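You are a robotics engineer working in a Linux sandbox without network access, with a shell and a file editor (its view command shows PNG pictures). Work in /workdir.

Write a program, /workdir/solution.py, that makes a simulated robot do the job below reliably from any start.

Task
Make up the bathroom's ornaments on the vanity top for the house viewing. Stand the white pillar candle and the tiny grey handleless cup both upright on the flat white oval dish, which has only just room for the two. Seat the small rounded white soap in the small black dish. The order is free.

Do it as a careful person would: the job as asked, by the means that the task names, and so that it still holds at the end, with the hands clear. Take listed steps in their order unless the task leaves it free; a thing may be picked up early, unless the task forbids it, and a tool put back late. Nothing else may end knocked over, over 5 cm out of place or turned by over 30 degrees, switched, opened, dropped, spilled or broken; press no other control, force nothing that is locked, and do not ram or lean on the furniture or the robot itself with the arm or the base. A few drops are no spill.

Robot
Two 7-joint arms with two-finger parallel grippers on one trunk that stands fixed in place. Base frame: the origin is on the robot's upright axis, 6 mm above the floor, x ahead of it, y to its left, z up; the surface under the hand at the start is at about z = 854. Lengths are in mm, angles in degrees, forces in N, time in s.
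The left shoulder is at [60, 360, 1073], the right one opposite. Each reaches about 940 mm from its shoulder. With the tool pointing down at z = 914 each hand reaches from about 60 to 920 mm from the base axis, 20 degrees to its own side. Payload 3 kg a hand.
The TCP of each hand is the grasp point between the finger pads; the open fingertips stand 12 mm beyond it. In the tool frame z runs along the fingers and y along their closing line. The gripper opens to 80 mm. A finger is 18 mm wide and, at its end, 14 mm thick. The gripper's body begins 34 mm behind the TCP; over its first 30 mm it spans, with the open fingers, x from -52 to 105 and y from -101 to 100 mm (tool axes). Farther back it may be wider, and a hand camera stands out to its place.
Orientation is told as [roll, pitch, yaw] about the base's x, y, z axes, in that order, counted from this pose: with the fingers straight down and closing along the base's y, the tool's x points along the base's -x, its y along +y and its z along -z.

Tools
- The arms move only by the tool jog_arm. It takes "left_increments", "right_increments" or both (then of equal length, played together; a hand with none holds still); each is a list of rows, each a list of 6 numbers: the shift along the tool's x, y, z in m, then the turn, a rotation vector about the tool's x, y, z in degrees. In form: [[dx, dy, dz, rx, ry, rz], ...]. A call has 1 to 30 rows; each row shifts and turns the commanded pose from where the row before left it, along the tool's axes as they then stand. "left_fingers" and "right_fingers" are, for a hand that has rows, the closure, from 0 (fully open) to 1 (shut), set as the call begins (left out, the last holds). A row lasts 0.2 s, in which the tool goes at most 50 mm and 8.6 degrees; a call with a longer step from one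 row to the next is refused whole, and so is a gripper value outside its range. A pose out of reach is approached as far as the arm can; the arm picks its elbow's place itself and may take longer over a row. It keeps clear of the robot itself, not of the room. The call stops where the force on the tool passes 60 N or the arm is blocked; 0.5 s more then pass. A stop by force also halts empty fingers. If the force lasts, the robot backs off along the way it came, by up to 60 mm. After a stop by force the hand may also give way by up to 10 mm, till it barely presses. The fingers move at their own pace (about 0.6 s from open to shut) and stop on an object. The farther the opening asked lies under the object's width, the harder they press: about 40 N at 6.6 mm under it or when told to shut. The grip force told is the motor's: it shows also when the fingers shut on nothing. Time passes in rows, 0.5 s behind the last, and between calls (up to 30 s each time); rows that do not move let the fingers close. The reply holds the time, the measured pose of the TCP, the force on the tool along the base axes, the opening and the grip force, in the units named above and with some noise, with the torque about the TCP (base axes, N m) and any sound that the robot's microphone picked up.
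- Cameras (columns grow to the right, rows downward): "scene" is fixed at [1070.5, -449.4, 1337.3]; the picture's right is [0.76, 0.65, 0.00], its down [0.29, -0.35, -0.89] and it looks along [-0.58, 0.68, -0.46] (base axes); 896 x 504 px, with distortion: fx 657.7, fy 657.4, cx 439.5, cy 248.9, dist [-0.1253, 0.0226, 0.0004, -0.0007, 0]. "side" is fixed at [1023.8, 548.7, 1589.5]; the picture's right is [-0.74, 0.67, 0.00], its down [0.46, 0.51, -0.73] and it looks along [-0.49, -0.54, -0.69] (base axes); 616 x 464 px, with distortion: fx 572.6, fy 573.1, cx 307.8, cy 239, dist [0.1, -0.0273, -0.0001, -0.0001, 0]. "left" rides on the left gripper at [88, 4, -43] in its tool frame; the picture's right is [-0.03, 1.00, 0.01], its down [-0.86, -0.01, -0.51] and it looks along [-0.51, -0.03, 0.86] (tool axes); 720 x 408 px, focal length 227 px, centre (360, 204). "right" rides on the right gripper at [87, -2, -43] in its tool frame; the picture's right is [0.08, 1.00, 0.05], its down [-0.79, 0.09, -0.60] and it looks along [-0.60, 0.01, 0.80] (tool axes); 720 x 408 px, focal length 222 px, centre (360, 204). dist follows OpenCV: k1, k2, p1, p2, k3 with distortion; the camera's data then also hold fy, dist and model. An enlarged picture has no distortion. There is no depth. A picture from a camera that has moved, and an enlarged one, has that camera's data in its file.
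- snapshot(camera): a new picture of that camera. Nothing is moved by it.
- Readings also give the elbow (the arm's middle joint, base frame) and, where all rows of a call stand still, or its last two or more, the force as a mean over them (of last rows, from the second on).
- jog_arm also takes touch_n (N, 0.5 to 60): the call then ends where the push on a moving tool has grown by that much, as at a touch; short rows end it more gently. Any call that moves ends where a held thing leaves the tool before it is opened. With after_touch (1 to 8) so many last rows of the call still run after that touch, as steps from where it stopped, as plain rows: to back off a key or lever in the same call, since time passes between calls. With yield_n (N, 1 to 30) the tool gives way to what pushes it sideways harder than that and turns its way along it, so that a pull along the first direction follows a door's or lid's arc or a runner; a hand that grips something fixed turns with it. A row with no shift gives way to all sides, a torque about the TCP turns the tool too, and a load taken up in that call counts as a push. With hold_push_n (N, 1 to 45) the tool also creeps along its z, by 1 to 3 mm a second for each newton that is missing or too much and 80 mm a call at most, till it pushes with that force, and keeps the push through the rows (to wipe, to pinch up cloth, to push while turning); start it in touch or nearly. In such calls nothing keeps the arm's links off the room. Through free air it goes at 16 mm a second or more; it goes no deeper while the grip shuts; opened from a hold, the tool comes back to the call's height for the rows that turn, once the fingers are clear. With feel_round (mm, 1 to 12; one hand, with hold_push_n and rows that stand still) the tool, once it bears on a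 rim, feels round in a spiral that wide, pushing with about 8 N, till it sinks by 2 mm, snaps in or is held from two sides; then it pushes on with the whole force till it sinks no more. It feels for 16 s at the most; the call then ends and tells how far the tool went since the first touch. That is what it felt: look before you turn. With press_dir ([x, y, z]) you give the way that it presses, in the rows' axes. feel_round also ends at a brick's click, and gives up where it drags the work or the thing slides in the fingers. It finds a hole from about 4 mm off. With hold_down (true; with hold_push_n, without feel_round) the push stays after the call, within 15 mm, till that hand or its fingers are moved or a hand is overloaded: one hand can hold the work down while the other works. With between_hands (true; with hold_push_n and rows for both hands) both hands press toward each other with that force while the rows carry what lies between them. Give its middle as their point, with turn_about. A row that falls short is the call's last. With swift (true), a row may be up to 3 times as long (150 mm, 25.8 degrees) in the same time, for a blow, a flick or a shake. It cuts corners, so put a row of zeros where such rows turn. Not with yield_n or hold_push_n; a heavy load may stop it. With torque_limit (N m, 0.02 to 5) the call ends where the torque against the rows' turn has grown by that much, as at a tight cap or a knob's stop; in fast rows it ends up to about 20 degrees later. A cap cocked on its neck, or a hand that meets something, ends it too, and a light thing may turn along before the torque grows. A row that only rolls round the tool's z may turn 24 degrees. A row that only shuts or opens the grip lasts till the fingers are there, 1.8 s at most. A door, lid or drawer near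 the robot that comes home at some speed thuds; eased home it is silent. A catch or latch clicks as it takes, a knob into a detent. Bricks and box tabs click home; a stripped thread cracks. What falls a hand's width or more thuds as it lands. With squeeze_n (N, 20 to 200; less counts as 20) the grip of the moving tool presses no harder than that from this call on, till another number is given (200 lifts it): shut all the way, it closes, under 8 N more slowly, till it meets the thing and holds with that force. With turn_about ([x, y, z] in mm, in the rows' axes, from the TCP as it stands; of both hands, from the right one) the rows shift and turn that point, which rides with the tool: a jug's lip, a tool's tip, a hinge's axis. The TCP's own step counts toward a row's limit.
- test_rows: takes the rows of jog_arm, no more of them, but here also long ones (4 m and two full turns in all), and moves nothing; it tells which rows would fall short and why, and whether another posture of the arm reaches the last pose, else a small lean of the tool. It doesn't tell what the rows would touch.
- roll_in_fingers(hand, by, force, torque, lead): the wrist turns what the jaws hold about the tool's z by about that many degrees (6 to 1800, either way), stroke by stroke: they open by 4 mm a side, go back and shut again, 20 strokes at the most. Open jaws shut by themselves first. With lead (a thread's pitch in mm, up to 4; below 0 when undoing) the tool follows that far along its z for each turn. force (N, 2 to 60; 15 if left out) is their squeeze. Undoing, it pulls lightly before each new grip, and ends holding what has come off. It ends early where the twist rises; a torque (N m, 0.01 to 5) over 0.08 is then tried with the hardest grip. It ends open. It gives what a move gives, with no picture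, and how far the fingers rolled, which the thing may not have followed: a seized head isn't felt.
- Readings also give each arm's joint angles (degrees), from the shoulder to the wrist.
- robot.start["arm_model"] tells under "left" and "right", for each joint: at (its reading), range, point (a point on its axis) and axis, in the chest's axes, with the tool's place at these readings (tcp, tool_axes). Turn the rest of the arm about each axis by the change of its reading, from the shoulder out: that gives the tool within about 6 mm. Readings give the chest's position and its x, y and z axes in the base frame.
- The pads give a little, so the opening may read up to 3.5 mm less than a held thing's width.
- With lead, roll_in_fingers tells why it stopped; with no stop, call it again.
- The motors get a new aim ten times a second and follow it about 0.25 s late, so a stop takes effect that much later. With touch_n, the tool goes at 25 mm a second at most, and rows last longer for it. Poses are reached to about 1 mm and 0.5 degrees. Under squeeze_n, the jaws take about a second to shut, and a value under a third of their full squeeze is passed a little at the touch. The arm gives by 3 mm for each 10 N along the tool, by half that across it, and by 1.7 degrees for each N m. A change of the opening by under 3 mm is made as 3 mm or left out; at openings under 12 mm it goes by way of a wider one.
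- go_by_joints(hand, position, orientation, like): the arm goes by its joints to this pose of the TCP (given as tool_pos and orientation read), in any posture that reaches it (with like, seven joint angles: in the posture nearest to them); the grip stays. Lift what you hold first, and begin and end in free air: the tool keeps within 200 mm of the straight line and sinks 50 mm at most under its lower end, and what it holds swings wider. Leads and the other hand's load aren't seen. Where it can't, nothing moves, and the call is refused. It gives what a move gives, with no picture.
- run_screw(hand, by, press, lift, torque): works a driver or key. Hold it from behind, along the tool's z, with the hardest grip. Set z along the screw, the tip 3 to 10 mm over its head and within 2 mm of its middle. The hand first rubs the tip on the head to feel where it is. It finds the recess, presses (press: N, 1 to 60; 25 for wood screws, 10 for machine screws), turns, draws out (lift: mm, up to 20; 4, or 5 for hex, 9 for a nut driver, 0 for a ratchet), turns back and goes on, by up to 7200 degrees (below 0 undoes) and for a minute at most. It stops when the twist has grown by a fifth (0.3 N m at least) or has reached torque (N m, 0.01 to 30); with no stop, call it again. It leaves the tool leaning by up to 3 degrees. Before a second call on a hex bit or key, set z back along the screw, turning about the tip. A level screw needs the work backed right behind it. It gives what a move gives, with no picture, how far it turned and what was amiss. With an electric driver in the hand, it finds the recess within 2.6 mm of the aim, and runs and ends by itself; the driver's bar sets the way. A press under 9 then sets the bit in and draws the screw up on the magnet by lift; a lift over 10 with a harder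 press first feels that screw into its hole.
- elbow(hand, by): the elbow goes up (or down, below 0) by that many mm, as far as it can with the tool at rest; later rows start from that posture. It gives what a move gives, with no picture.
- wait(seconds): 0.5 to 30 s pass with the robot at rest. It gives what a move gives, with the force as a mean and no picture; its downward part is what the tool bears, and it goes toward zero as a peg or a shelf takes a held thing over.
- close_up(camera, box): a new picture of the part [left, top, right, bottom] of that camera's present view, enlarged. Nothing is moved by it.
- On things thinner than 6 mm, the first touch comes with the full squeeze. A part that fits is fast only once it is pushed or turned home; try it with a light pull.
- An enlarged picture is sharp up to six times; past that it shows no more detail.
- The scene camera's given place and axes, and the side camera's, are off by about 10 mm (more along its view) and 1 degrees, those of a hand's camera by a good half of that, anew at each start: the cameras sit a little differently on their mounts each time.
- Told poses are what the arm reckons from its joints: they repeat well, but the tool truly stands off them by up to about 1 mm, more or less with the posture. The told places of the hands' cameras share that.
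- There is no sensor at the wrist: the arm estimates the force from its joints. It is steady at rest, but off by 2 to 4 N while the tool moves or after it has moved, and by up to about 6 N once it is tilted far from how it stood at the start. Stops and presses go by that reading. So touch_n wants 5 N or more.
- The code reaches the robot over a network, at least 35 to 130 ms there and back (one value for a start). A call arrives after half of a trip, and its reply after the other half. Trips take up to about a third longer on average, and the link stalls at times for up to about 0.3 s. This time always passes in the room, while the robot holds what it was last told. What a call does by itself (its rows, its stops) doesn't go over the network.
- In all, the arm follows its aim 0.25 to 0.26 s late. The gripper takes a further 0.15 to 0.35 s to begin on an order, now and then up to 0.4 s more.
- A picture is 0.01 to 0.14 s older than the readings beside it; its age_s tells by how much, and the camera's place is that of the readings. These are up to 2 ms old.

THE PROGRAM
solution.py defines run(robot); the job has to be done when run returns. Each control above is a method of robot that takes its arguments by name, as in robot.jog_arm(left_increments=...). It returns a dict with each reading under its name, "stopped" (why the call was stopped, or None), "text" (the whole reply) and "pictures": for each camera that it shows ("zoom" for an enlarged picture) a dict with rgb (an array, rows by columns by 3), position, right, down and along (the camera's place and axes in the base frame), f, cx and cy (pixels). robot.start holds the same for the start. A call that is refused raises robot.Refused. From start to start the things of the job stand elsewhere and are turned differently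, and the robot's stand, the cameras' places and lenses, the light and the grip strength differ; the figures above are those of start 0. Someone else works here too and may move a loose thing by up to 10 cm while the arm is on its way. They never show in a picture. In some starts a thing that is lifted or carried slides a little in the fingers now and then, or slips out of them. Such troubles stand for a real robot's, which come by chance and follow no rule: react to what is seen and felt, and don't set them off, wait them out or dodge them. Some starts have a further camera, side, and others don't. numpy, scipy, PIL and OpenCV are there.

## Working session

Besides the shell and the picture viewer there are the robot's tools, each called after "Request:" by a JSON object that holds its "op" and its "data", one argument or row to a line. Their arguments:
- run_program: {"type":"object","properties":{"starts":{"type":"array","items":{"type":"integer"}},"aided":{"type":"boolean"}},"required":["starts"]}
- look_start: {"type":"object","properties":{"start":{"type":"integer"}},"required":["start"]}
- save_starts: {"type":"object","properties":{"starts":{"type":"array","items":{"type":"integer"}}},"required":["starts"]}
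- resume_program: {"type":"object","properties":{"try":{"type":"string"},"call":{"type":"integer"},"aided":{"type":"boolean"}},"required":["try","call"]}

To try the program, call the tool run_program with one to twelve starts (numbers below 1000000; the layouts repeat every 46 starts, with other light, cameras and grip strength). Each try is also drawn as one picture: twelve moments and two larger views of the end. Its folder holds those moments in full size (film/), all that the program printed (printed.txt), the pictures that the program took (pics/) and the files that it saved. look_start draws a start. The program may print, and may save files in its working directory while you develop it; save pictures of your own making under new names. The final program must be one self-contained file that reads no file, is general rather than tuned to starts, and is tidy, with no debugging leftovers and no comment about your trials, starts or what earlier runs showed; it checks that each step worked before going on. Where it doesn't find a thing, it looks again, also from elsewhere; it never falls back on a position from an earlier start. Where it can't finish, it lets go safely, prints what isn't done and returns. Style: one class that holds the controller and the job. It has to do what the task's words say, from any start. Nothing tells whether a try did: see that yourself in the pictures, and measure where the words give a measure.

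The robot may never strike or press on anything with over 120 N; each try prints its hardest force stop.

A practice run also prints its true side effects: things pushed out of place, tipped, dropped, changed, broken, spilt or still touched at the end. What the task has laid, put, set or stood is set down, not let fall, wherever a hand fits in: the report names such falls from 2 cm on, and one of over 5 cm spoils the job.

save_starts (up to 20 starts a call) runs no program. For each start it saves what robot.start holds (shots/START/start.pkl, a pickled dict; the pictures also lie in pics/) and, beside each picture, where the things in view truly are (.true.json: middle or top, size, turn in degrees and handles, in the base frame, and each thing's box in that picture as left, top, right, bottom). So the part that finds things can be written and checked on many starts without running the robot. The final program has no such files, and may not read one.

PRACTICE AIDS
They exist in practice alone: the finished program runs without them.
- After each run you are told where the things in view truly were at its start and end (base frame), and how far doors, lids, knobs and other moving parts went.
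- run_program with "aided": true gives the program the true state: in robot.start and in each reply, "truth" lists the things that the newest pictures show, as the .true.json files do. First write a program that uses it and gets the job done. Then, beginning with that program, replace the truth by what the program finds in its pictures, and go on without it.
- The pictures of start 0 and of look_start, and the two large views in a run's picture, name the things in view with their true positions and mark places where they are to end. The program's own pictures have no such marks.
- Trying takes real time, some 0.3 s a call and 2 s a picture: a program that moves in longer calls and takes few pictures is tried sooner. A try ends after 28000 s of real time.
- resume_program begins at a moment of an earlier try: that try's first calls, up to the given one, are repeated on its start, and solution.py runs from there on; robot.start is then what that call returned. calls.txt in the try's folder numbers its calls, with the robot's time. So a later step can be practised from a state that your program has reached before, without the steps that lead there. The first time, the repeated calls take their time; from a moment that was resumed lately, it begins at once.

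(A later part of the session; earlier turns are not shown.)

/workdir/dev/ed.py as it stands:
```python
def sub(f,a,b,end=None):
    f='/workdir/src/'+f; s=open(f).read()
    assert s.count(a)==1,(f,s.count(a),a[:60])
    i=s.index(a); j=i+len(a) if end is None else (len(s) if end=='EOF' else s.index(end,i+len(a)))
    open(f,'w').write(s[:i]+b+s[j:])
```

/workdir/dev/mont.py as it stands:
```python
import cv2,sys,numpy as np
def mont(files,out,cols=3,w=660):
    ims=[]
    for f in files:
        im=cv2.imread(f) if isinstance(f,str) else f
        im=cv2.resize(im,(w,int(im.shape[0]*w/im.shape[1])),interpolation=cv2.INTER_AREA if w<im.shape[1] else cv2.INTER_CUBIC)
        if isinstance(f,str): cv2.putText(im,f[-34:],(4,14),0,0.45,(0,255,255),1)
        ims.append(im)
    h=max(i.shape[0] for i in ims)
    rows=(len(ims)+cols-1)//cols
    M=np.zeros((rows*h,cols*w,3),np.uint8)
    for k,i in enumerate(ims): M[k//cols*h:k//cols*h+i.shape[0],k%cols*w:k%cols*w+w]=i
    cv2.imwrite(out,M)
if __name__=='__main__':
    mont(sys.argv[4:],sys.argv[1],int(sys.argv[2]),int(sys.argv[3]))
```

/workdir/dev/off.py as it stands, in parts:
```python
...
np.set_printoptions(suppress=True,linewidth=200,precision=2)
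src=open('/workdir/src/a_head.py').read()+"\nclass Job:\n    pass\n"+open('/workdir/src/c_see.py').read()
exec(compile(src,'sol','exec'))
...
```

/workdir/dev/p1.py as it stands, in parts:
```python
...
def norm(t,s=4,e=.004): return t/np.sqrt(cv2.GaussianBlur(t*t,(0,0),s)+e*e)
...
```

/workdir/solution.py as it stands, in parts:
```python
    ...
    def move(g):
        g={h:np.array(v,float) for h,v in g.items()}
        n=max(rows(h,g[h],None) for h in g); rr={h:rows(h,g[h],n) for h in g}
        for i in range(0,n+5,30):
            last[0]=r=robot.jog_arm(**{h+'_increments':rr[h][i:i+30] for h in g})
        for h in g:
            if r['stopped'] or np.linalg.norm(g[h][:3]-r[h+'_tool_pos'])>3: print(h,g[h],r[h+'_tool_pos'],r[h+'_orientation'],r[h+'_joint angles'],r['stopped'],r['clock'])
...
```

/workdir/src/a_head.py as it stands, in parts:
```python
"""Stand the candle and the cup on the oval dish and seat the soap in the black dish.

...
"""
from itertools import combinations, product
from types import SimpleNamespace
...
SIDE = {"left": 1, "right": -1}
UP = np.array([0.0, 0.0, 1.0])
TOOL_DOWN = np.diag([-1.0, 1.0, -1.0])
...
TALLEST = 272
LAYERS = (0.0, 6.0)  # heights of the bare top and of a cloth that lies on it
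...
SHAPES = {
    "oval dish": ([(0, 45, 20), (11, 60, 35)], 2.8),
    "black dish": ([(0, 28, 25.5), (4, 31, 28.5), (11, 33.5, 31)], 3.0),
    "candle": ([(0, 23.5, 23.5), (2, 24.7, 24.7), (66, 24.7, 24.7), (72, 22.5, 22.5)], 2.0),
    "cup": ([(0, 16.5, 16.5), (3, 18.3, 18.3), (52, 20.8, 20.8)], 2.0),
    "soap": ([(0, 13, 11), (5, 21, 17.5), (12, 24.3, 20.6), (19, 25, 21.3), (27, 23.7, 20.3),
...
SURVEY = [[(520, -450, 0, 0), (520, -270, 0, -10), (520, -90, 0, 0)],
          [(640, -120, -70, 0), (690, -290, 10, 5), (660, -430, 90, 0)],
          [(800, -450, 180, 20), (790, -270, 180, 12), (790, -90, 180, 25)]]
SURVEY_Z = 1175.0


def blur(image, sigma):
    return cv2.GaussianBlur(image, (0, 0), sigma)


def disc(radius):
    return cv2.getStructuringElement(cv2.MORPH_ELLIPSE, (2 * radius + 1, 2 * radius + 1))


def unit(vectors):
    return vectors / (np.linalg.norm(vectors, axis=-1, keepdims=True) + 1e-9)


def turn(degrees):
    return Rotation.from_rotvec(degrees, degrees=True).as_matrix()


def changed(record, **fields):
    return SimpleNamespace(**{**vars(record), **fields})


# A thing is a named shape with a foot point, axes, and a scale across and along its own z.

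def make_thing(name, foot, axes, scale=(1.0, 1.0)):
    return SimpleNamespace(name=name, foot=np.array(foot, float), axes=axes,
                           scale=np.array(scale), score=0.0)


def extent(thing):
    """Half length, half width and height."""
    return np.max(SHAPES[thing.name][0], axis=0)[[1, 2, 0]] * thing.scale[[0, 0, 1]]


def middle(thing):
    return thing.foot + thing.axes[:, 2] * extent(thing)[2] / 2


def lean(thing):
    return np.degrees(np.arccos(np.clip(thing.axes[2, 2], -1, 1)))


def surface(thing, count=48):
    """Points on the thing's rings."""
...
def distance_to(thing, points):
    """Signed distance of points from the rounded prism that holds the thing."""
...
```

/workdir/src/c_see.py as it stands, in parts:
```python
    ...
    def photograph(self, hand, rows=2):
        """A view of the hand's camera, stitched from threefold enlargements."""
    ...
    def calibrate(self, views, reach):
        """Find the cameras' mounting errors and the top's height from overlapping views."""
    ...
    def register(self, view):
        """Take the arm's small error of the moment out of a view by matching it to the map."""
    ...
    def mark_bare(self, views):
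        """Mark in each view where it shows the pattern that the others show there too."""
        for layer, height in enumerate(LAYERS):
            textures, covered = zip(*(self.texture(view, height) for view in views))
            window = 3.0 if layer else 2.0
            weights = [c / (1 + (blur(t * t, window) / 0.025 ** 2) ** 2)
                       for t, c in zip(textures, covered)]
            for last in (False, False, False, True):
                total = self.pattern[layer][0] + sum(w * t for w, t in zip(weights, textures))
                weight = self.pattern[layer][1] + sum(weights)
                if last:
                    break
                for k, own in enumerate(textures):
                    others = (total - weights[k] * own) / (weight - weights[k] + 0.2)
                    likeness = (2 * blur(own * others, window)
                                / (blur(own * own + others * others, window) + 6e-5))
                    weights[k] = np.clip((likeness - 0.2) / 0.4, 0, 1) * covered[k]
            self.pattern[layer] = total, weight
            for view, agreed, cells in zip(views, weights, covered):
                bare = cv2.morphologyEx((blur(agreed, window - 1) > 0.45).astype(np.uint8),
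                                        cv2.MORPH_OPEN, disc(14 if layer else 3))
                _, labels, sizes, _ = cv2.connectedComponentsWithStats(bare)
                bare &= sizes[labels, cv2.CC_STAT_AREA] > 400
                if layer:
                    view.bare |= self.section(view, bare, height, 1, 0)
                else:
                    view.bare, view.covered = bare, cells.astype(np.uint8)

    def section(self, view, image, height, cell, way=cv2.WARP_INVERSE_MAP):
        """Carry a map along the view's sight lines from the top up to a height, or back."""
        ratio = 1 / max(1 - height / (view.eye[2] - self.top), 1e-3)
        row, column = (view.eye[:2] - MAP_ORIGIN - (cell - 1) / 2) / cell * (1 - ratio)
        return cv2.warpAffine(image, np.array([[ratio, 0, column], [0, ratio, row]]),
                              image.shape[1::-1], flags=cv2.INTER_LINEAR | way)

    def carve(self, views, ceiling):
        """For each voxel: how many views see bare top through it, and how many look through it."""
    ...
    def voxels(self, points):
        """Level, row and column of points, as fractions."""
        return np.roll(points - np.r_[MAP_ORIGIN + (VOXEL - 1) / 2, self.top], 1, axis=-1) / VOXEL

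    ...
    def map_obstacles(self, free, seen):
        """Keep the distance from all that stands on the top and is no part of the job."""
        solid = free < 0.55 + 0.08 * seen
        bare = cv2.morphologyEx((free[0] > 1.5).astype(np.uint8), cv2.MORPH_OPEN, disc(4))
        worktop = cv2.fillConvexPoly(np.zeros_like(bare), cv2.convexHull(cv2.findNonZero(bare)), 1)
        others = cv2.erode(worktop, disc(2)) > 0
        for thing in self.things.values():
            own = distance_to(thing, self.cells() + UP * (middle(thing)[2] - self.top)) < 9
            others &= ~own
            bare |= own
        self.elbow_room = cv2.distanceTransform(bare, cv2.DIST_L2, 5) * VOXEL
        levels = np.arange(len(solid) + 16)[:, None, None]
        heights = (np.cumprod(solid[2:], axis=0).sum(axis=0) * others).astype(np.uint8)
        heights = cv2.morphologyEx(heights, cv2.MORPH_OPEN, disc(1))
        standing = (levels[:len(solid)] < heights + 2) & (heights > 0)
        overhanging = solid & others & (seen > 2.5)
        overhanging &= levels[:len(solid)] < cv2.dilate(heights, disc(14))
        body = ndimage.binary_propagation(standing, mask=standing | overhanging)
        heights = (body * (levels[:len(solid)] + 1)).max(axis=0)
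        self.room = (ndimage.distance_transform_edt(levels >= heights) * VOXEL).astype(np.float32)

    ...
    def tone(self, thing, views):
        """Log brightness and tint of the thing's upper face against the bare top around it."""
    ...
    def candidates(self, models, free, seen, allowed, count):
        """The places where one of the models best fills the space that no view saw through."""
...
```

View /workdir/dev/m1.jpg

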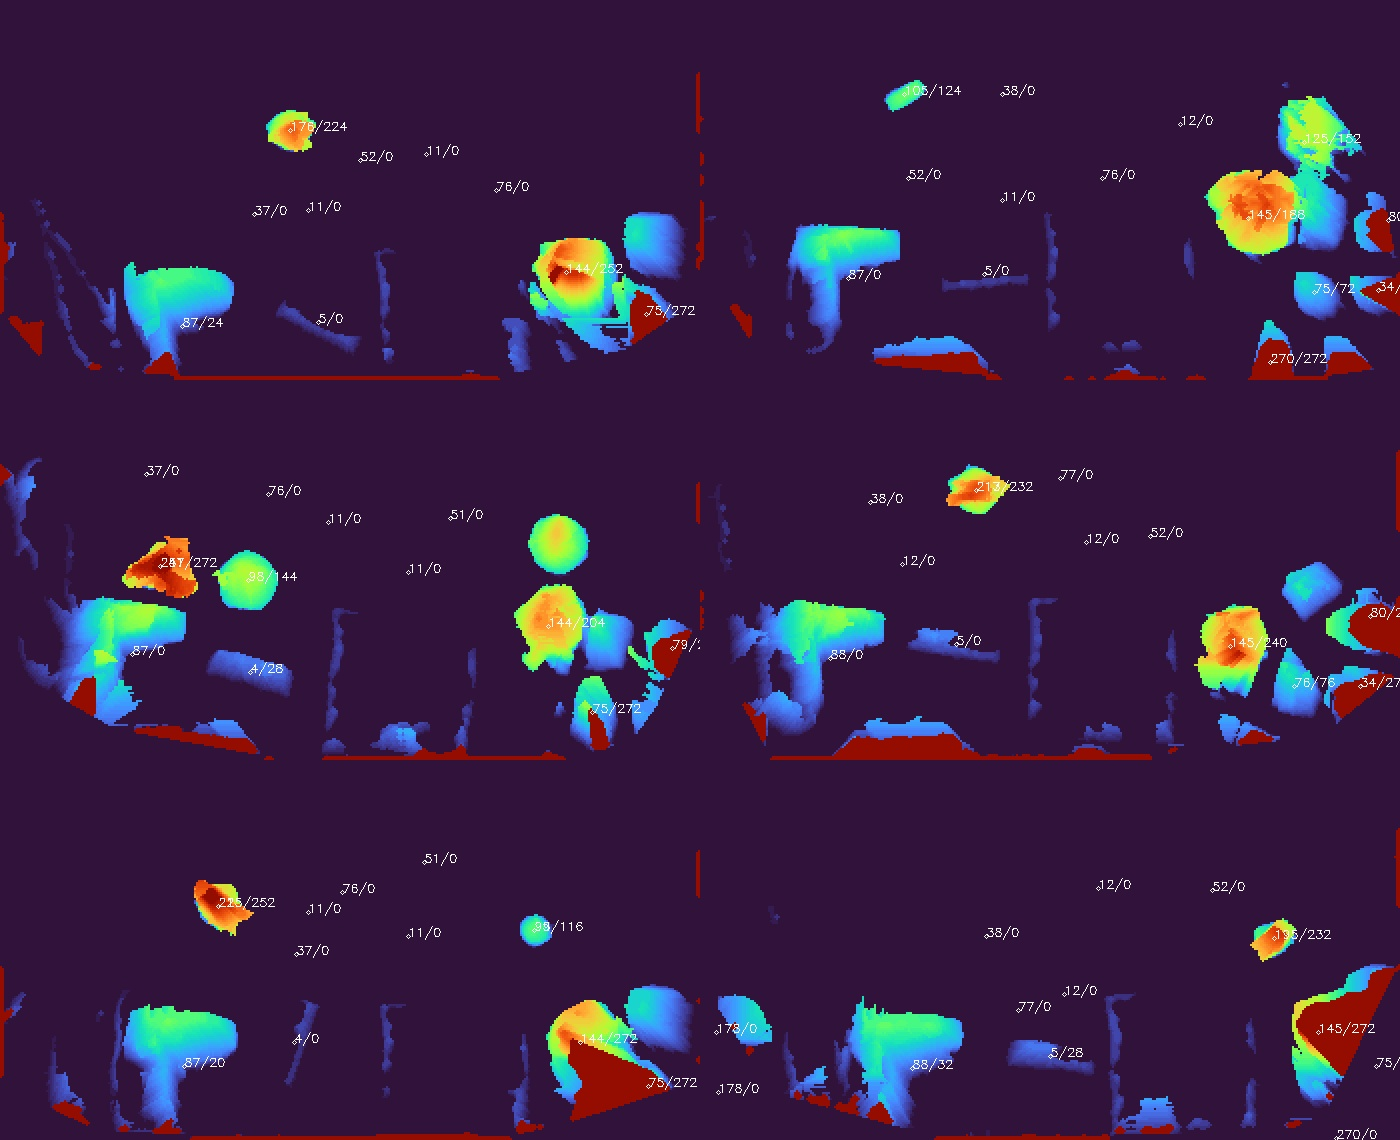

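```bash
cd /workdir/src; cat > b_move.py <<'E'


def frames(poses):
    """The tool's axes at one pose or at many."""
    return Rotation.from_euler("ZY", poses[..., 3:], degrees=True).as_matrix() @ TOOL_DOWN


def raised(poses, by):
    return poses + (0, 0, by, 0, 0)


def steps_between(first, second, stride):
    change = np.subtract(second, first)
    return int(max(np.linalg.norm(change[:3]) / stride, np.linalg.norm(change[3:]) / 7)) + 1


def polyline(corners, stride):
    """Poses along the corners, the first left out, no more than one row's step apart."""
    return np.vstack([np.linspace(a, b, steps_between(a, b, stride) + 1)[1:]
                      for a, b in zip(corners, corners[1:])])


def finger_balls(opening):
    """Balls (x, y, z, radius) that cover the fingers, in the tool's axes."""
    return np.array([(x, side * (opening / 2 + y), z, radius) for side in (-1, 1)
                     for x in (-4, 4) for y, z, radius in FINGER])


class VanityJob:
    """Sees, plans and moves. A step that fails raises RuntimeError, and the job looks anew."""

    def __init__(self, robot):
        self.robot = robot
        self.readings = robot.start
        self.shoulder = {hand: np.add(robot.start["chest position"], model["point"][0])
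                         for hand, model in robot.start["arm_model"].items()}
        self.top = NOMINAL_TOP
        self.mount = {hand: np.zeros(6) for hand in SIDE}
        self.pattern = None  # for each layer, the weighted sum of textures and the weights
        self.room = None  # for each voxel, the distance from the nearest obstacle
        self.elbow_room = None  # for each cell, the distance from the end of the bare top
        self.things = {}
        self.hold = None
        self.candle_end = None

    # ---- The arm ----

    def bearing(self, hand, poses):
        away = poses[..., :2] - self.shoulder[hand][:2]
        return np.degrees(np.arctan2(away[..., 1], away[..., 0]))

    def tool(self, hand):
        """The measured position and axes of the tool."""
        axes = Rotation.from_euler("xyz", self.readings[f"{hand}_orientation"], degrees=True)
        return np.array(self.readings[f"{hand}_tool_pos"]), axes.as_matrix() @ TOOL_DOWN

    def pose(self, hand):
        """The measured pose, its yaw counted the way round that the last joint has turned."""
        position = self.tool(hand)[0]
        _, tilt, yaw = self.readings[f"{hand}_orientation"]
        rough = self.bearing(hand, position) + SIDE[hand] * self.readings[f"{hand}_joint angles"][6]
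        return np.r_[position, yaw + 360 * round((rough - yaw) / 360), tilt]

    def posture(self, hand, poses):
        """The arm, elbow up, at each pose: its overreach, whether the wrist can, and its balls."""
        axes = frames(poses)
        along = axes[:, :, 2]
        knuckle = poses[:, :3] - HAND_LENGTH * along
        outward = unit((knuckle - self.shoulder[hand]) * (1, 1, 0))
        for _ in range(6):
            wrist = knuckle - WRIST_OFFSET * outward
            line = unit(wrist - self.shoulder[hand])
            span = np.linalg.norm(wrist - self.shoulder[hand], axis=1, keepdims=True)
            dip = np.arccos(np.clip((span ** 2 + FOREARM ** 2 - UPPER_ARM ** 2)
                                    / (2 * span * FOREARM), -1, 1)) + FOREARM_KINK
            forearm = np.cos(dip) * line - np.sin(dip) * unit(UP - line * line[:, 2:])
            bend = (forearm * along).sum(axis=1, keepdims=True)
            outward = unit(outward + unit(forearm - bend * along))
        hinge = np.cross(outward, along)
        roll = np.degrees(np.arctan2(-(axes[:, :, 0] * hinge).sum(axis=1),
                                     -(axes[:, :, 0] * outward).sum(axis=1)))
        roll += 360 * np.round((poses[:, 3] - self.bearing(hand, poses) - roll) / 360)
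        able = ((ROLL_RANGE[0] < SIDE[hand] * roll) & (SIDE[hand] * roll < ROLL_RANGE[1])
                & (bend[:, 0] < 0.96) & ((hinge * unit(np.cross(UP, line))).sum(axis=1) > 0.3))
        directions = np.stack([forearm, hinge, outward, along], axis=1)
        return span[:, 0] - STRETCH, able, wrist[:, None] + ARM_BALLS[:, :4] @ directions

    def within_reach(self, hand, path):
        """The path, drawn in toward the shoulder wherever the arm would be overstretched."""
        path = path.copy()
        for _ in range(3):
            excess = np.maximum(self.posture(hand, path)[0], 0)
            path[:, :2] -= excess[:, None] * unit(path[:, :2] - self.shoulder[hand][:2])
        return path

    def jog(self, paths, **options):
        """Play up to 30 poses for each hand in paths; tell why the call stopped, if it did."""
        for hand, path in paths.items():
            position, axes = self.tool(hand)
            rows = []
            for pose, goal in zip(path, frames(path)):
                spin = Rotation.from_matrix(axes.T @ goal).as_rotvec(degrees=True)
                rows.append(np.r_[(pose[:3] - position) @ axes / 1000, spin].tolist())
                position, axes = pose[:3], goal
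            options[f"{hand}_increments"] = rows
        try:
            self.readings = self.robot.jog_arm(**options)
        except self.robot.Refused as refusal:
            raise RuntimeError(f"a move was refused: {refusal}") from refusal
        return self.readings["stopped"]

    def follow(self, paths, rest=2, **options):
        """Go along paths of equal length, and check the arrival and the grip."""
        paths = {hand: np.vstack([path] + [path[-1]] * rest) for hand, path in paths.items()}
        for first in range(0, max(map(len, paths.values())), 30):
            part = {hand: path[first:first + 30] for hand, path in paths.items()}
            stopped = self.jog(part, **options)
            self.check_grip()
            for hand, path in part.items():
                miss = self.pose(hand) - path[-1]
                if np.linalg.norm(miss[:3]) > 6 or np.abs(miss[3:]).max() > 3:
                    raise RuntimeError(f"the {hand} hand fell short: {stopped}")

    def go(self, hand, pose, stride=25, **options):
        self.follow({hand: polyline([self.pose(hand), pose], stride)}, **options)

    def set_fingers(self, hand, opening):
        self.jog({hand: np.tile(self.pose(hand), (5, 1))}, squeeze_n=SQUEEZE,
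                 **{f"{hand}_fingers": float(np.clip(1 - opening / FULL_OPENING, 0, 1))})

    def opening(self, hand):
        return self.readings[f"{hand}_finger_gap"]

    def check_grip(self):
        if self.hold and self.opening(self.hold.hand) < self.hold.width - 12:
            name, self.hold = self.hold.thing.name, None
            raise RuntimeError(f"the {name} slipped out of the fingers")

    def glide(self, goals, rest=2):
        """Take empty hands up, and then above everything to their goals."""
        for hand in goals:
            pose = self.pose(hand)
            if pose[2] < SURVEY_Z - 10:
                high = self.within_reach(hand, raised(pose, SURVEY_Z - pose[2])[None])[0]
                self.follow({hand: self.within_reach(hand, polyline([pose, high], 30))}, 0)
        count = max(steps_between(self.pose(hand), goal, 35) for hand, goal in goals.items())
        self.follow({hand: self.within_reach(hand, np.linspace(self.pose(hand), goal, count + 1)[1:])
                     for hand, goal in goals.items()}, rest)

    def park(self, *hands):
        goals = {hand: np.array([400, 440 * SIDE[hand], SURVEY_Z, 0, 0]) for hand in hands}
        if any(np.abs(self.pose(hand) - goal).max() > 10 for hand, goal in goals.items()):
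            self.glide(goals, 0)
E
cat > d_job.py <<'E'

    def looks_right(self, thing, views):
        brightness, tint = self.tone(thing, views)
        if thing.name == "black dish" or (thing.name == "cup" and lean(thing) < 45):
            return brightness < -0.4 and tint < 0.45
        return brightness > -0.5 - (lean(thing) > 45) and tint < 0.2

    def refit(self, thing, views):
        """Follow a known thing to where it stands now, if that is close to where it was."""
        found = self.fit(thing, views, ON_TOP[:3] if "dish" in thing.name else ANYHOW)
        near = np.linalg.norm(middle(found) - middle(thing)) < 12
        return found if near and found.edge > 0.5 and found.inside < 0.08 else None

    def search(self, name, views, free, seen, allowed):
        """The best match for a thing among the allowed cells, standing or else fallen over."""
        known = self.sizes.get(name)
        model = make_thing(name, (0, 0, 0), np.eye(3), (1, 1) if known is None else known)
        a, b, height = extent(model)
        yaws = [turn(UP * yaw) for yaw in range(0, 180, 15)]
        stances = [[changed(model, axes=axes) for axes in (yaws if a > b else yaws[:1])]]
        if name in ("candle", "cup"):
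            rings = SHAPES[name][0]
            taper = np.degrees((rings[2][1] - rings[1][1]) / height)
            for way in (1, -1):
                tipped = [axes @ turn((0, way * (90 - taper), 0)) for axes in yaws]
                stances.append([changed(model, axes=axes,
                                        foot=UP * rings[1][1] - axes[:, 2] * (1, 1, 0) * height / 2)
                                for axes in tipped])
        for other in self.things.values():
            if "dish" not in other.name:
                allowed = allowed & (distance_to(other, self.cells() + UP * 20) > 0)
        found = [self.fit(candidate, views, ON_TOP if known is None else ON_TOP[:3])
                 for models in stances
                 for candidate in self.candidates(models, free, seen, allowed, 4)]
        found = [thing for thing in found if thing.score > 1.1 and self.looks_right(thing, views)]
        return max(found, key=lambda thing: thing.score - 0.1 * (lean(thing) > 45), default=None)

    def survey(self, shift=0):
        """Look at the top from all round; find the things and map the rest."""
        views = []
        for row in SURVEY:
            for right, left in zip(row, row[::-1]):
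                goals = {hand: np.array([x - shift, -SIDE[hand] * (y - shift), SURVEY_Z,
                                         -SIDE[hand] * yaw, tilt])
                         for hand, (x, y, yaw, tilt) in (("left", left), ("right", right))}
                self.glide(goals, 5)
                views += [self.photograph(hand) for hand in SIDE]
        self.take_stock(views)

    def take_stock(self, views):
        if self.pattern is None:
            self.calibrate(views, 45)
        self.calibrate(views, 6)
        self.pattern = [(0, 0) for _ in LAYERS]
        self.mark_bare(views)
        free, seen = self.carve(views, TALLEST)
        for name, thing in list(self.things.items()):
            self.note(name, self.refit(thing, views))
        for name in SHAPES:
            if name not in self.things:
                self.note(name, self.search(name, views, free, seen, self.cells()[..., 0] < 1020))
        self.map_obstacles(free, seen)

    def note(self, name, thing):
        self.things.pop(name, None)
        if thing:
            self.things[name] = thing
            self.sizes[name] = thing.scale

    def look(self, hand):
        view = self.photograph(hand, 3)
        self.register(view)
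        self.mark_bare([view])
        return view

    # ---- Planning ----

    def risk(self, hand, poses, opening, things, target=None, load=None):
        """A cost for each pose that grows as the robot nears anything; infinite where it can't be."""
        overreach, able, arm = self.posture(hand, poses)
        cost = np.where(able & (overreach < 1), np.maximum(overreach + 20, 0) / 20, np.inf)
        ok = np.isfinite(cost)
        balls = np.vstack([HAND_BALLS, finger_balls(opening)])
        if load:
            balls = np.vstack([balls, np.pad(surface(load, 8), ((0, 0), (0, 1)))])
        centres = poses[ok, None, :3] + balls[:, :3] @ frames(poses)[ok].transpose(0, 2, 1)
        centres = np.concatenate([centres, arm[ok]], axis=1)
        radii = np.r_[balls[:, 3], ARM_BALLS[:, 4]]
        room = ndimage.map_coordinates(self.room, np.moveaxis(self.voxels(centres), -1, 0),
                                       order=1, mode="nearest")
        gaps = [(room - radii - 2) / 2, centres[..., 2] - self.top - radii]
        gaps += [distance_to(thing, centres) - radii for thing in things]
        if target:
            gaps.append((distance_to(target, centres) - radii)[:, :len(HAND_BALLS)])
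        for gap in gaps:
            gap = gap.min(axis=1)
            cost[ok] += np.where(gap > 1, 20 * np.exp(-np.maximum(gap, 0) / 3.5), np.inf)
        return cost

    def poses_at(self, hand, point, yaws, tilt):
        """Poses at a point for every turn of the wrist that gives one of the yaws, modulo 180."""
        yaws = np.add.outer(np.mod(yaws, 180), (-360, -180, 0, 180)).ravel()
        rolls = SIDE[hand] * (yaws - self.bearing(hand, point))
        return np.array([(*point, yaw, tilt)
                         for yaw in yaws[(rolls > ROLL_RANGE[0] - 30) & (rolls < ROLL_RANGE[1] + 30)]])

    def grasps(self, hand, thing, others):
        """For each way to hold a thing: the height of the grip on it, the tilt at which it then
        stands upright, and the poses with their costs."""
        a, b, height = extent(thing)
        lying = lean(thing) > 45 and thing.name != "soap"
        axis = thing.axes[:, 2] if lying else UP
        lengthwise = thing.axes[:, 2 if lying else 0]
        heading = np.degrees(np.arctan2(lengthwise[1], lengthwise[0]))
        ways = []
        for share, tilt in product(GRIP_HEIGHTS[thing.name][lying], TILTS[lying]):
            point = middle(thing) + axis * (share - 0.5) * height
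            poses = self.poses_at(hand, point, heading + np.arange(0, 1 if lying else 180, 15), tilt)
            costs = self.risk(hand, poses, 2 * a + APPROACH_GAP, others, thing) + (tilt / 25) ** 2
            costs += (a > b) * 1.5 * np.abs(np.sin(np.radians(2 * (poses[:, 3] - heading))))
            costs += (a > b) * 1.0 * np.abs(np.sin(np.radians(poses[:, 3] - heading)))
            held = axis @ frames(poses)
            uprights = np.round(np.degrees(np.arctan2(held[:, 0], -held[:, 2])))
            for upright in np.unique(uprights[np.isfinite(costs) & (np.abs(uprights) < 75)]):
                chosen = (uprights == upright) & np.isfinite(costs)
                ways.append((share * height, upright, poses[chosen], costs[chosen]))
        return ways

    def placings(self, hand, thing, point, tilt, others):
        """The poses at which a thing can be let go with the tool at a point, and their costs."""
        poses = self.poses_at(hand, point, np.arange(0, 180, 10), tilt)
        return poses, self.risk(hand, poses, 2 * extent(thing)[0] + RELEASE_GAP, others)

    def plan_move(self, thing, foot, others):
        """The cheapest way for one hand to stand a thing on the foot point."""
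        best = SimpleNamespace(cost=np.inf)
        for hand in SIDE:
            for height, tilt, grasps, grasp_costs in self.grasps(hand, thing, others):
                if grasp_costs.min() >= best.cost:
                    continue
                places, costs = self.placings(hand, thing, foot + UP * height, tilt, others)
                costs = (np.add.outer(grasp_costs, costs)
                         + np.abs(np.subtract.outer(grasps[:, 3], places[:, 3])) / 200)
                if costs.min() < best.cost:
                    best = SimpleNamespace(cost=costs.min(), name=thing.name, hand=hand, spot=None,
                                           grasp=grasps[costs.min(axis=1).argmin()])
        return best

    def free_spots(self, others, near, count, room=None):
        """Roomy points of the top, well apart and not far from a given one."""
        cells = self.cells()
        room = np.min([self.elbow_room if room is None else np.minimum(room, self.elbow_room)]
                      + [distance_to(other, cells + UP * 8) for other in others], axis=0)
        worth = np.minimum(room, 110) - 0.2 * np.linalg.norm(cells[..., :2] - near, axis=-1)
        worth[room < 45] = -np.inf
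        spots = []
        while len(spots) < count and np.isfinite(worth.max()):
            spots.append(cells[np.unravel_index(worth.argmax(), worth.shape)])
            worth[np.linalg.norm(cells - spots[-1], axis=-1) < 90] = -np.inf
        return spots

    def plan_thing(self, thing, others):
        """The next move of a thing: home, or to a spot from where it can be taken better."""
        home = self.home(thing.name)
        best = self.plan_move(thing, home, others)
        if best.cost > RELAY_COST + 4:
            for spot in self.free_spots(others, (640, 0), 4):
                first = self.plan_move(thing, spot, others)
                if first.cost + RELAY_COST < best.cost:
                    onward = self.plan_move(changed(thing, foot=spot, axes=np.eye(3)), home, others)
                    if first.cost + RELAY_COST + onward.cost < best.cost:
                        best = changed(first, cost=first.cost + RELAY_COST + onward.cost, spot=spot)
        return best

    def plan_next(self, names):
        """The first move of the cheapest order, which also settles the candle's end of its dish."""
        options = []
        for end in self.open_ends():
            self.candle_end, plans = end, {}
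            for order in permutations(names):
                moves = []
                for count, name in enumerate(order):
                    done = frozenset(order[:count])
                    if (name, done) not in plans:
                        others = [changed(thing, foot=self.home(other), axes=np.eye(3))
                                  if other in done else thing
                                  for other, thing in self.things.items() if other != name]
                        plans[name, done] = self.plan_thing(self.things[name], others)
                    moves.append(plans[name, done])
                if np.isfinite(moves[0].cost):
                    options.append((sum(min(move.cost, 1000) for move in moves), end, moves[0]))
        if not options:
            raise RuntimeError("no clear way to the " + " or the ".join(names))
        _, self.candle_end, move = min(options, key=lambda option: option[0])
        return move

    def travel(self, hand, goal):
        """Go to a pose by the lowest and straightest of some ways that is well clear."""
        start, load = self.pose(hand), self.hold and self.hold.thing
        across = unit(np.r_[start[1] - goal[1], goal[0] - start[0], 0, 0, 0])
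        floor = min(max(start[2], goal[2]), SURVEY_Z)
        options = []
        for level, swerve in product(np.arange(floor, SURVEY_Z + 90, 30), (0, -90, 90, -180, 180)):
            over = [raised(pose, level - pose[2]) for pose in (start, goal)]
            corners = [start, over[0], (over[0] + over[1]) / 2 + swerve * across, over[1], goal]
            path = self.within_reach(hand, polyline(corners, 20 if load else 30))
            risks = self.risk(hand, path, self.opening(hand), self.things.values(), load=load)
            options.append((risks.sum() + (level - floor) / 40 + abs(swerve) / 90, path))
        cost, path = min(options, key=lambda option: option[0])
        if np.isinf(cost):
            raise RuntimeError(f"no clear way for the {hand} hand")
        self.follow({hand: path}, 4)

    # ---- The job ----

    def in_dish(self, name):
        """A thing's foot in the axes of its dish."""
        dish = self.things[HOMES[name]]
        return (self.things[name].foot - dish.foot) @ dish.axes

    def open_ends(self):
        """The ends of the oval dish (1, -1) that the candle may still take."""
        for name, way in (("candle", 1), ("cup", -1)):
            if self.seated(name):
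                return [way * np.sign(self.in_dish(name)[0])]
        return [1, -1]

    def home(self, name):
        """The point of its dish's floor on which a thing is to stand."""
        dish = self.things[HOMES[name]]
        along = self.candle_end * SEATS[name] * extent(dish)[0]
        return dish.foot + dish.axes @ (along, 0, DISH_FLOOR)

    def seated(self, name):
        if name not in self.things or HOMES[name] not in self.things:
            return False
        thing, dish = self.things[name], self.things[HOMES[name]]
        if name == "soap":
            return np.linalg.norm((middle(thing) - dish.foot)[:2]) < 9
        along, across, _ = self.in_dish(name)
        miss = np.hypot(abs(along) - abs(SEATS[name]) * extent(dish)[0], across)
        return miss < 5 and lean(thing) < 4

    def held(self):
        """The held thing in the base frame."""
        position, axes = self.tool(self.hold.hand)
        thing = self.hold.thing
        return changed(thing, foot=position + axes @ thing.foot, axes=axes @ thing.axes)

    def in_hand(self, hand, thing):
        position, axes = self.tool(hand)
        return changed(thing, foot=(thing.foot - position) @ axes, axes=axes.T @ thing.axes)

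    def pick(self, move):
        hand, thing = move.hand, self.things[move.name]
        a, b, height = extent(thing)
        self.park(*(other for other in SIDE if other != hand))
        self.set_fingers(hand, 2 * a + APPROACH_GAP)
        self.travel(hand, raised(move.grasp, HOVER))
        found = self.refit(thing, [self.look(hand)])
        if not found or np.linalg.norm((middle(found) - middle(thing))[:2]) > 5:
            raise RuntimeError(f"the {thing.name} is no longer where it was")
        self.go(hand, raised(move.grasp, 45), rest=0)
        self.go(hand, move.grasp, 5, touch_n=15)
        self.set_fingers(hand, 0)
        if not min(2 * b, height) - 9 < self.opening(hand) < 2 * a + 4:
            raise RuntimeError(f"the fingers missed the {thing.name}")
        gripped = self.in_hand(hand, self.things.pop(thing.name))
        gripped.foot[1] -= middle(gripped)[1]
        self.hold = SimpleNamespace(hand=hand, thing=gripped, width=self.opening(hand))
        self.go(hand, raised(move.grasp, 25), 8)

    def pose_to_stand(self, foot, yaw):
        """The pose of the tool at which the held thing stands upright on the foot point."""
        thing = self.hold.thing
        tilt = np.degrees(np.arctan2(thing.axes[0, 2], -thing.axes[2, 2]))
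        pose = np.r_[foot, yaw, tilt]
        pose[:3] -= frames(pose) @ thing.foot
        return pose

    def bring_over(self, foot):
        """Carry the held thing to above the foot point; return the yaw chosen for it."""
        hand, rough = self.hold.hand, self.pose_to_stand(foot, 0)
        poses, costs = self.placings(hand, self.hold.thing, np.r_[foot[:2], rough[2]], rough[4],
                                     self.things.values())
        costs += np.abs(poses[:, 3] - self.pose(hand)[3]) / 200
        if np.isinf(costs.min()):
            raise RuntimeError(f"no room to set the {self.hold.thing.name} down")
        yaw = poses[costs.argmin(), 3]
        self.travel(hand, raised(self.pose_to_stand(foot, yaw), 35))
        return yaw

    def set_down(self, foot, yaw):
        hand, pose = self.hold.hand, self.pose_to_stand(foot, yaw)
        self.go(hand, raised(pose, 14), 8, rest=3)
        touched = self.jog({hand: np.linspace(raised(pose, 13), raised(pose, -6), 13)}, touch_n=5)
        self.check_grip()
        self.release()

    def release(self):
        hand, thing, self.hold = self.hold.hand, self.held(), None
        self.set_fingers(hand, 2 * extent(thing)[0] + RELEASE_GAP)
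        self.things[thing.name] = thing
        self.go(hand, raised(self.pose(hand), 50), 10, rest=4)

    def transfer(self, move):
        self.pick(move)
        foot = self.home(move.name) if move.spot is None else move.spot
        yaw = self.bring_over(foot)
        view = self.look(move.hand)
        self.set_down(foot, yaw)
        self.look(move.hand)

    def recover(self):
        if self.hold:
            spot = self.free_spots(self.things.values(), self.pose(self.hold.hand)[:2], 1)[0]
            self.set_down(spot, self.bring_over(spot))

    def run(self):
        for _ in range(3):
            try:
                self.survey()
                if all(map(self.seated, HOMES)):
                    break
                for _ in range(6):
                    names = [name for name, dish in HOMES.items()
                             if name in self.things and dish in self.things and not self.seated(name)]
                    if names:
                        self.transfer(self.plan_next(names))
            except RuntimeError as trouble:
                print(f"Looking again: {trouble}.")
                self.recover()
        self.park(*SIDE)


def run(robot):
    VanityJob(robot).run()
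E
cd ../dev; python3 - <<'E'
from ed import sub
sub('a_head.py','combinations, product','combinations, permutations, product')
sub('b_move.py','        self.hold = None\n        self.candle','        self.sizes = {}\n        self.hold = None\n        self.candle')
sub('a_head.py','SURVEY_Z = 1175.0\n','''SURVEY_Z = 1175.0
NOMINAL_TOP = 858.0

# Ways in which a fit may change a thing; see VanityJob.fit.
ON_TOP = np.diag([5, 5, 0, 0, 0, 0.3, 0.04, 0.04])[[0, 1, 5, 6, 7]]
ANYHOW = np.diag([5, 5, 3, 0.1, 0.1, 0.3, 0, 0])[:6]

HOMES = {"cup": "oval dish", "candle": "oval dish", "soap": "black dish"}
SEATS = {"candle": 0.37, "cup": -0.49, "soap": 0.0}  # along the dish, in its half lengths
DISH_FLOOR = 4.0

# Grips, as shares of the thing's height, and tilts to try: for it standing, and for it lying.
GRIP_HEIGHTS = {"candle": ((0.76, 0.86), (0.65,)), "cup": ((0.7, 0.86), (0.7,)), "soap": ((0.66,),)}
TILTS = ((0, 10, -10, 20, -20, 30, 40), (30, 40, 50, 55, 60, -20, -30))
APPROACH_GAP = 24
RELEASE_GAP = 12
HOVER = 75
RELAY_COST = 10
SQUEEZE = 30
FULL_OPENING = 80

UPPER_ARM, FOREARM, FOREARM_KINK = 326.6, 392.8, 0.212
WRIST_OFFSET, HAND_LENGTH = 88.0, 207.0
STRETCH = 700.0  # the farthest that the wrist is taken from the shoulder
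ROLL_RANGE = (-197, 107)

# Balls that cover a finger (outward from its pad, z, radius), the hand (in the tool's axes) and
# the arm (from the wrist along the forearm, the wrist's hinge, its offset and the tool).
FINGER = [(7, 7, 7), (8, -4, 8), (13, -16, 9), (18, -28, 10)]
HAND_BALLS = np.array(
    [(x, y, -45, 12) for x in (-10, 10) for y in range(-90, 91, 15)]
    + [(0, y, z, 30) for z in (-68, -98) for y in range(-75, 76, 25)]
    + [(-40, y, z, 14) for y in (-10, 10) for z in (-54, -72)]
    + [(94, 0, -54, 25), (65, 0, -75, 14), (45, 0, -90, 14), (0, 0, -135, 52)]
    + [(-45, y, -128, 32) for y in (-45, 45)], float)
ARM_BALLS = np.array(
    [(0, 0, 88, 20, 55), (0, 0, 88, -30, 55), (0, 0, 44, 0, 55), (0, 0, 0, 0, 60),
     (0, 75, 0, 0, 60), (-60, 85, 0, 0, 50), (-120, 70, 0, 0, 52), (-170, 40, 0, 0, 62),
     (-225, 0, 0, 0, 72), (-290, 0, 0, 0, 75)], float)
''')
sub('c_see.py','''                    view.bare |= self.section(view, bare, height, 1, 0)
''','''                    cloth = self.section(view, bare, height, 1, 0)
                    view.bare |= (cv2.morphologyEx(view.bare | cloth, cv2.MORPH_CLOSE, disc(7))
                                  & cv2.dilate(cloth, disc(14)))
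''')
sub('c_see.py','''        self.room = (nd''','''        x, y, _ = np.moveaxis(self.cells(), -1, 0)
        heights[(worktop == 0) & ((x > 700) | (np.abs(y) > 660))] = len(solid)
        self.room = (nd''')
E
cat > harness.py <<'E'


import pickle as _pk, time as _tm
np.set_printoptions(suppress=True, linewidth=220, precision=1)
_N={'oval dish':'oval candle dish','black dish':'small soap dish','candle':'pillar candle','cup':'votive cup','soap':'guest soap'}
_f=[None]
def _L(*a):
    print(*a,file=_f[0],flush=True)
def _d(t):
    if t is None: return 'None'
    return f"{t.name} mid {middle(t)} yaw {np.degrees(np.arctan2(t.axes[1,0],t.axes[0,0])):.0f} lean {lean(t):.1f} sc {t.scale[0]:.2f},{t.scale[1]:.2f} e{t.edge:.2f} o{t.outside:.2f} i{t.inside:.2f}"
class _Rec:
    def __init__(s,r): s.r=r; s.start=r.start; s.Refused=r.Refused; s.log=[]; s.truth={}; s.job=None; s.up(r.start,False)
    def up(s,rep,say=True):
        for t in rep.get('truth') or []:
            if 'centre' not in t: continue
            o=s.truth.get(t['name']); s.truth[t['name']]=t
            held=s.job and s.job.hold and _N[s.job.hold.thing.name]==t['name']
            if held and 'clock' in rep:
                h=s.job.hold.hand; R=Rotation.from_euler('xyz',rep[h+'_orientation'],degrees=True).as_matrix()@TOOL_DOWN
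                _L('     T held',t['name'],(np.array(t['centre'])-rep[h+'_tool_pos'])@R,'tilt',t.get('tilt'),'z',t.get('foot_top_z'),'belief',middle(s.job.hold.thing))
            elif o and not held and (np.linalg.norm(np.subtract(o['centre'],t['centre']))>1.5 or abs(o.get('tilt',0)-t.get('tilt',0))>1):
                _L('     T MOVED',len(s.log),t['name'],o['centre'],'->',t['centre'],'tilt',t.get('tilt'))
    def __getattr__(s,n):
        def call(**k):
            try: rep=getattr(s.r,n)(**k)
            except s.Refused as e:
                _L('REFUSED',n,e); raise
            s.log.append((n,k,{a:({c:{x:y for x,y in p.items() if x!='rgb'} for c,p in b.items()} if a=='pictures' else b) for a,b in rep.items()}))
            if n=='jog_arm':
                hs=[h for h in SIDE if h+'_increments' in k]
                if len(hs)==1 or rep['stopped']:
                    for h in hs: _L(f"   #{len(s.log)} {rep['clock']} {h[0]} n{len(k[h+'_increments'])}",rep[h+'_tool_pos'],rep[h+'_orientation'],'F',rep[h+'_ft_force'],'gap',rep[h+'_finger_gap'],rep[h+'_grip_force'],rep['stopped'] or '',[l for l in rep['text'].split('\n') if not l.startswith(('left','right','chest','clock'))] or '')
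            s.up(rep)
            return rep
        return call
class _Dev(VanityJob):
    def err(s,t):
        u=s.robot.truth.get(_N[t.name]) if t else None
        return f" ERR {middle(t)-u['centre']} tilt {u['tilt']}" if u else ''
    def note(s,name,thing):
        _L('note',name,_d(thing)+s.err(thing)); super().note(name,thing)
    def fit(s,thing,views,*a,**k):
        r=super().fit(thing,views,*a,**k)
        if len(views)<4: _L('  fit1',_d(r),'moved',middle(r)-middle(thing),s.err(r))
        return r
    def take_stock(s,views):
        t=_tm.time(); _L('STOCK at',len(s.robot.log)); super().take_stock(views); _L('top',round(s.top,1),'took',round(_tm.time()-t),{n:(bool(s.seated(n)),s.in_dish(n)) for n in HOMES if n in s.things and HOMES[n] in s.things})
    def plan_next(s,names):
        t=_tm.time(); m=super().plan_next(names); _L('PLAN',m.name,m.hand,round(m.cost,1),m.grasp,'spot',m.spot,'took',round(_tm.time()-t)); return m
    def recover(s,*a):
        import sys; _L('TROUBLE',sys.exc_info()[1]); return super().recover(*a)
def run(robot):
    _f[0]=open('dev.txt','w')
    r=_Rec(robot); j=r.job=_Dev(r)
    try: j.run()
    finally:
        _pk.dump(({k:v for k,v in robot.start.items() if k!='pictures'},r.log),open('calls.pkl','wb'))
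E
cat > build.sh <<'E'
#!/bin/bash
cd /workdir; cat src/a_head.py src/b_move.py src/c_see.py src/d_job.py > dev/sol.py
if [ "$1" = final ]; then cp dev/sol.py solution.py; else cat dev/sol.py dev/harness.py $1 > solution.py; fi
python3 -m py_compile solution.py
E
chmod +x build.sh; ./build.sh
cat > ov.py <<'E'
from sol import *
import pickle,json,sys
from mont import mont
ims=[]
for s,c in ((2,'scene'),(9,'scene'),(7,'scene'),(10,'scene')):
    st=pickle.load(open(f'/workdir/shots/{s}/start.pkl','rb'))
    j=VanityJob(SimpleNamespace(start=st)); p=st['pictures'][c]; im=p['rgb'][...,::-1].copy()
    Km=np.array([[p['f'],0,p['cx']],[0,p['fy'],p['cy']],[0,0,1]]); im=cv2.undistort(im,Km,p['dist']); im=cv2.resize(im,None,fx=2,fy=2,interpolation=cv2.INTER_CUBIC)
    U=[]
    for h in SIDE:
        pose=j.pose(h)[None]; o,ab,arm=j.posture(h,pose); print(o,ab,arm[0,3],np.add(st['arm_model'][h]['point'][4],st['chest position']))
        B=np.vstack([HAND_BALLS,finger_balls(80)]); C=np.vstack([pose[0,:3]+B[:,:3]@frames(pose)[0].T,arm[0]]); R=np.r_[B[:,3],ARM_BALLS[:,4]]
        m=np.zeros(im.shape[:2],np.uint8); S=unit(np.random.randn(300,3))
        for x,r in zip(C,R):
            v=(x+r*S-p['position'])@np.c_[p['right'],p['down'],p['along']]@Km.T; cv2.fillConvexPoly(m,cv2.convexHull((2*v[:,:2]/v[:,2:]).astype(np.int32)),1)
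        cv2.drawContours(im,cv2.findContours(m,cv2.RETR_LIST,1)[0],-1,(0,0,255) if h=='left' else (0,255,0),1)
    x0={2:650,9:350,7:700,10:650}[s]
    ims.append(im[:560,x0:x0+(1250 if s==9 else 900)])
mont(ims,'/workdir/dev/m1.jpg',2,760)
E
python3 ov.py
```

```text
[-205.1934083] [ True] [ 444.57235618  217.74812592 1349.8       ] [ 444.   216.6 1349.9]
[-232.2777732] [ True] [ 452.15566865 -255.61551896 1305.5       ] [ 452.1 -254.3 1305.5]
[-159.55133174] [ True] [ 545.6070379   293.99064142 1301.        ] [ 545.8  294.3 1301.2]
[-138.73104123] [ True] [ 521.19278027 -297.48561915 1386.9       ] [ 521.3 -297.2 1386.9]
[-191.21583957] [ True] [ 496.85643242  375.94898214 1333.3       ] [ 496.9  376.2 1333. ]
[-177.1201285] [ True] [ 478.38106408 -237.63946819 1361.84245022] [ 478.1 -236.4 1361.5]
[-150.44830755] [ True] [ 543.39145817  263.8707775  1316.5       ] [ 543.8  264.2 1316.2]
[-221.56098334] [ True] [ 457.6123112  -258.97971704 1319.5       ] [ 457.4 -257.8 1319.2]
```

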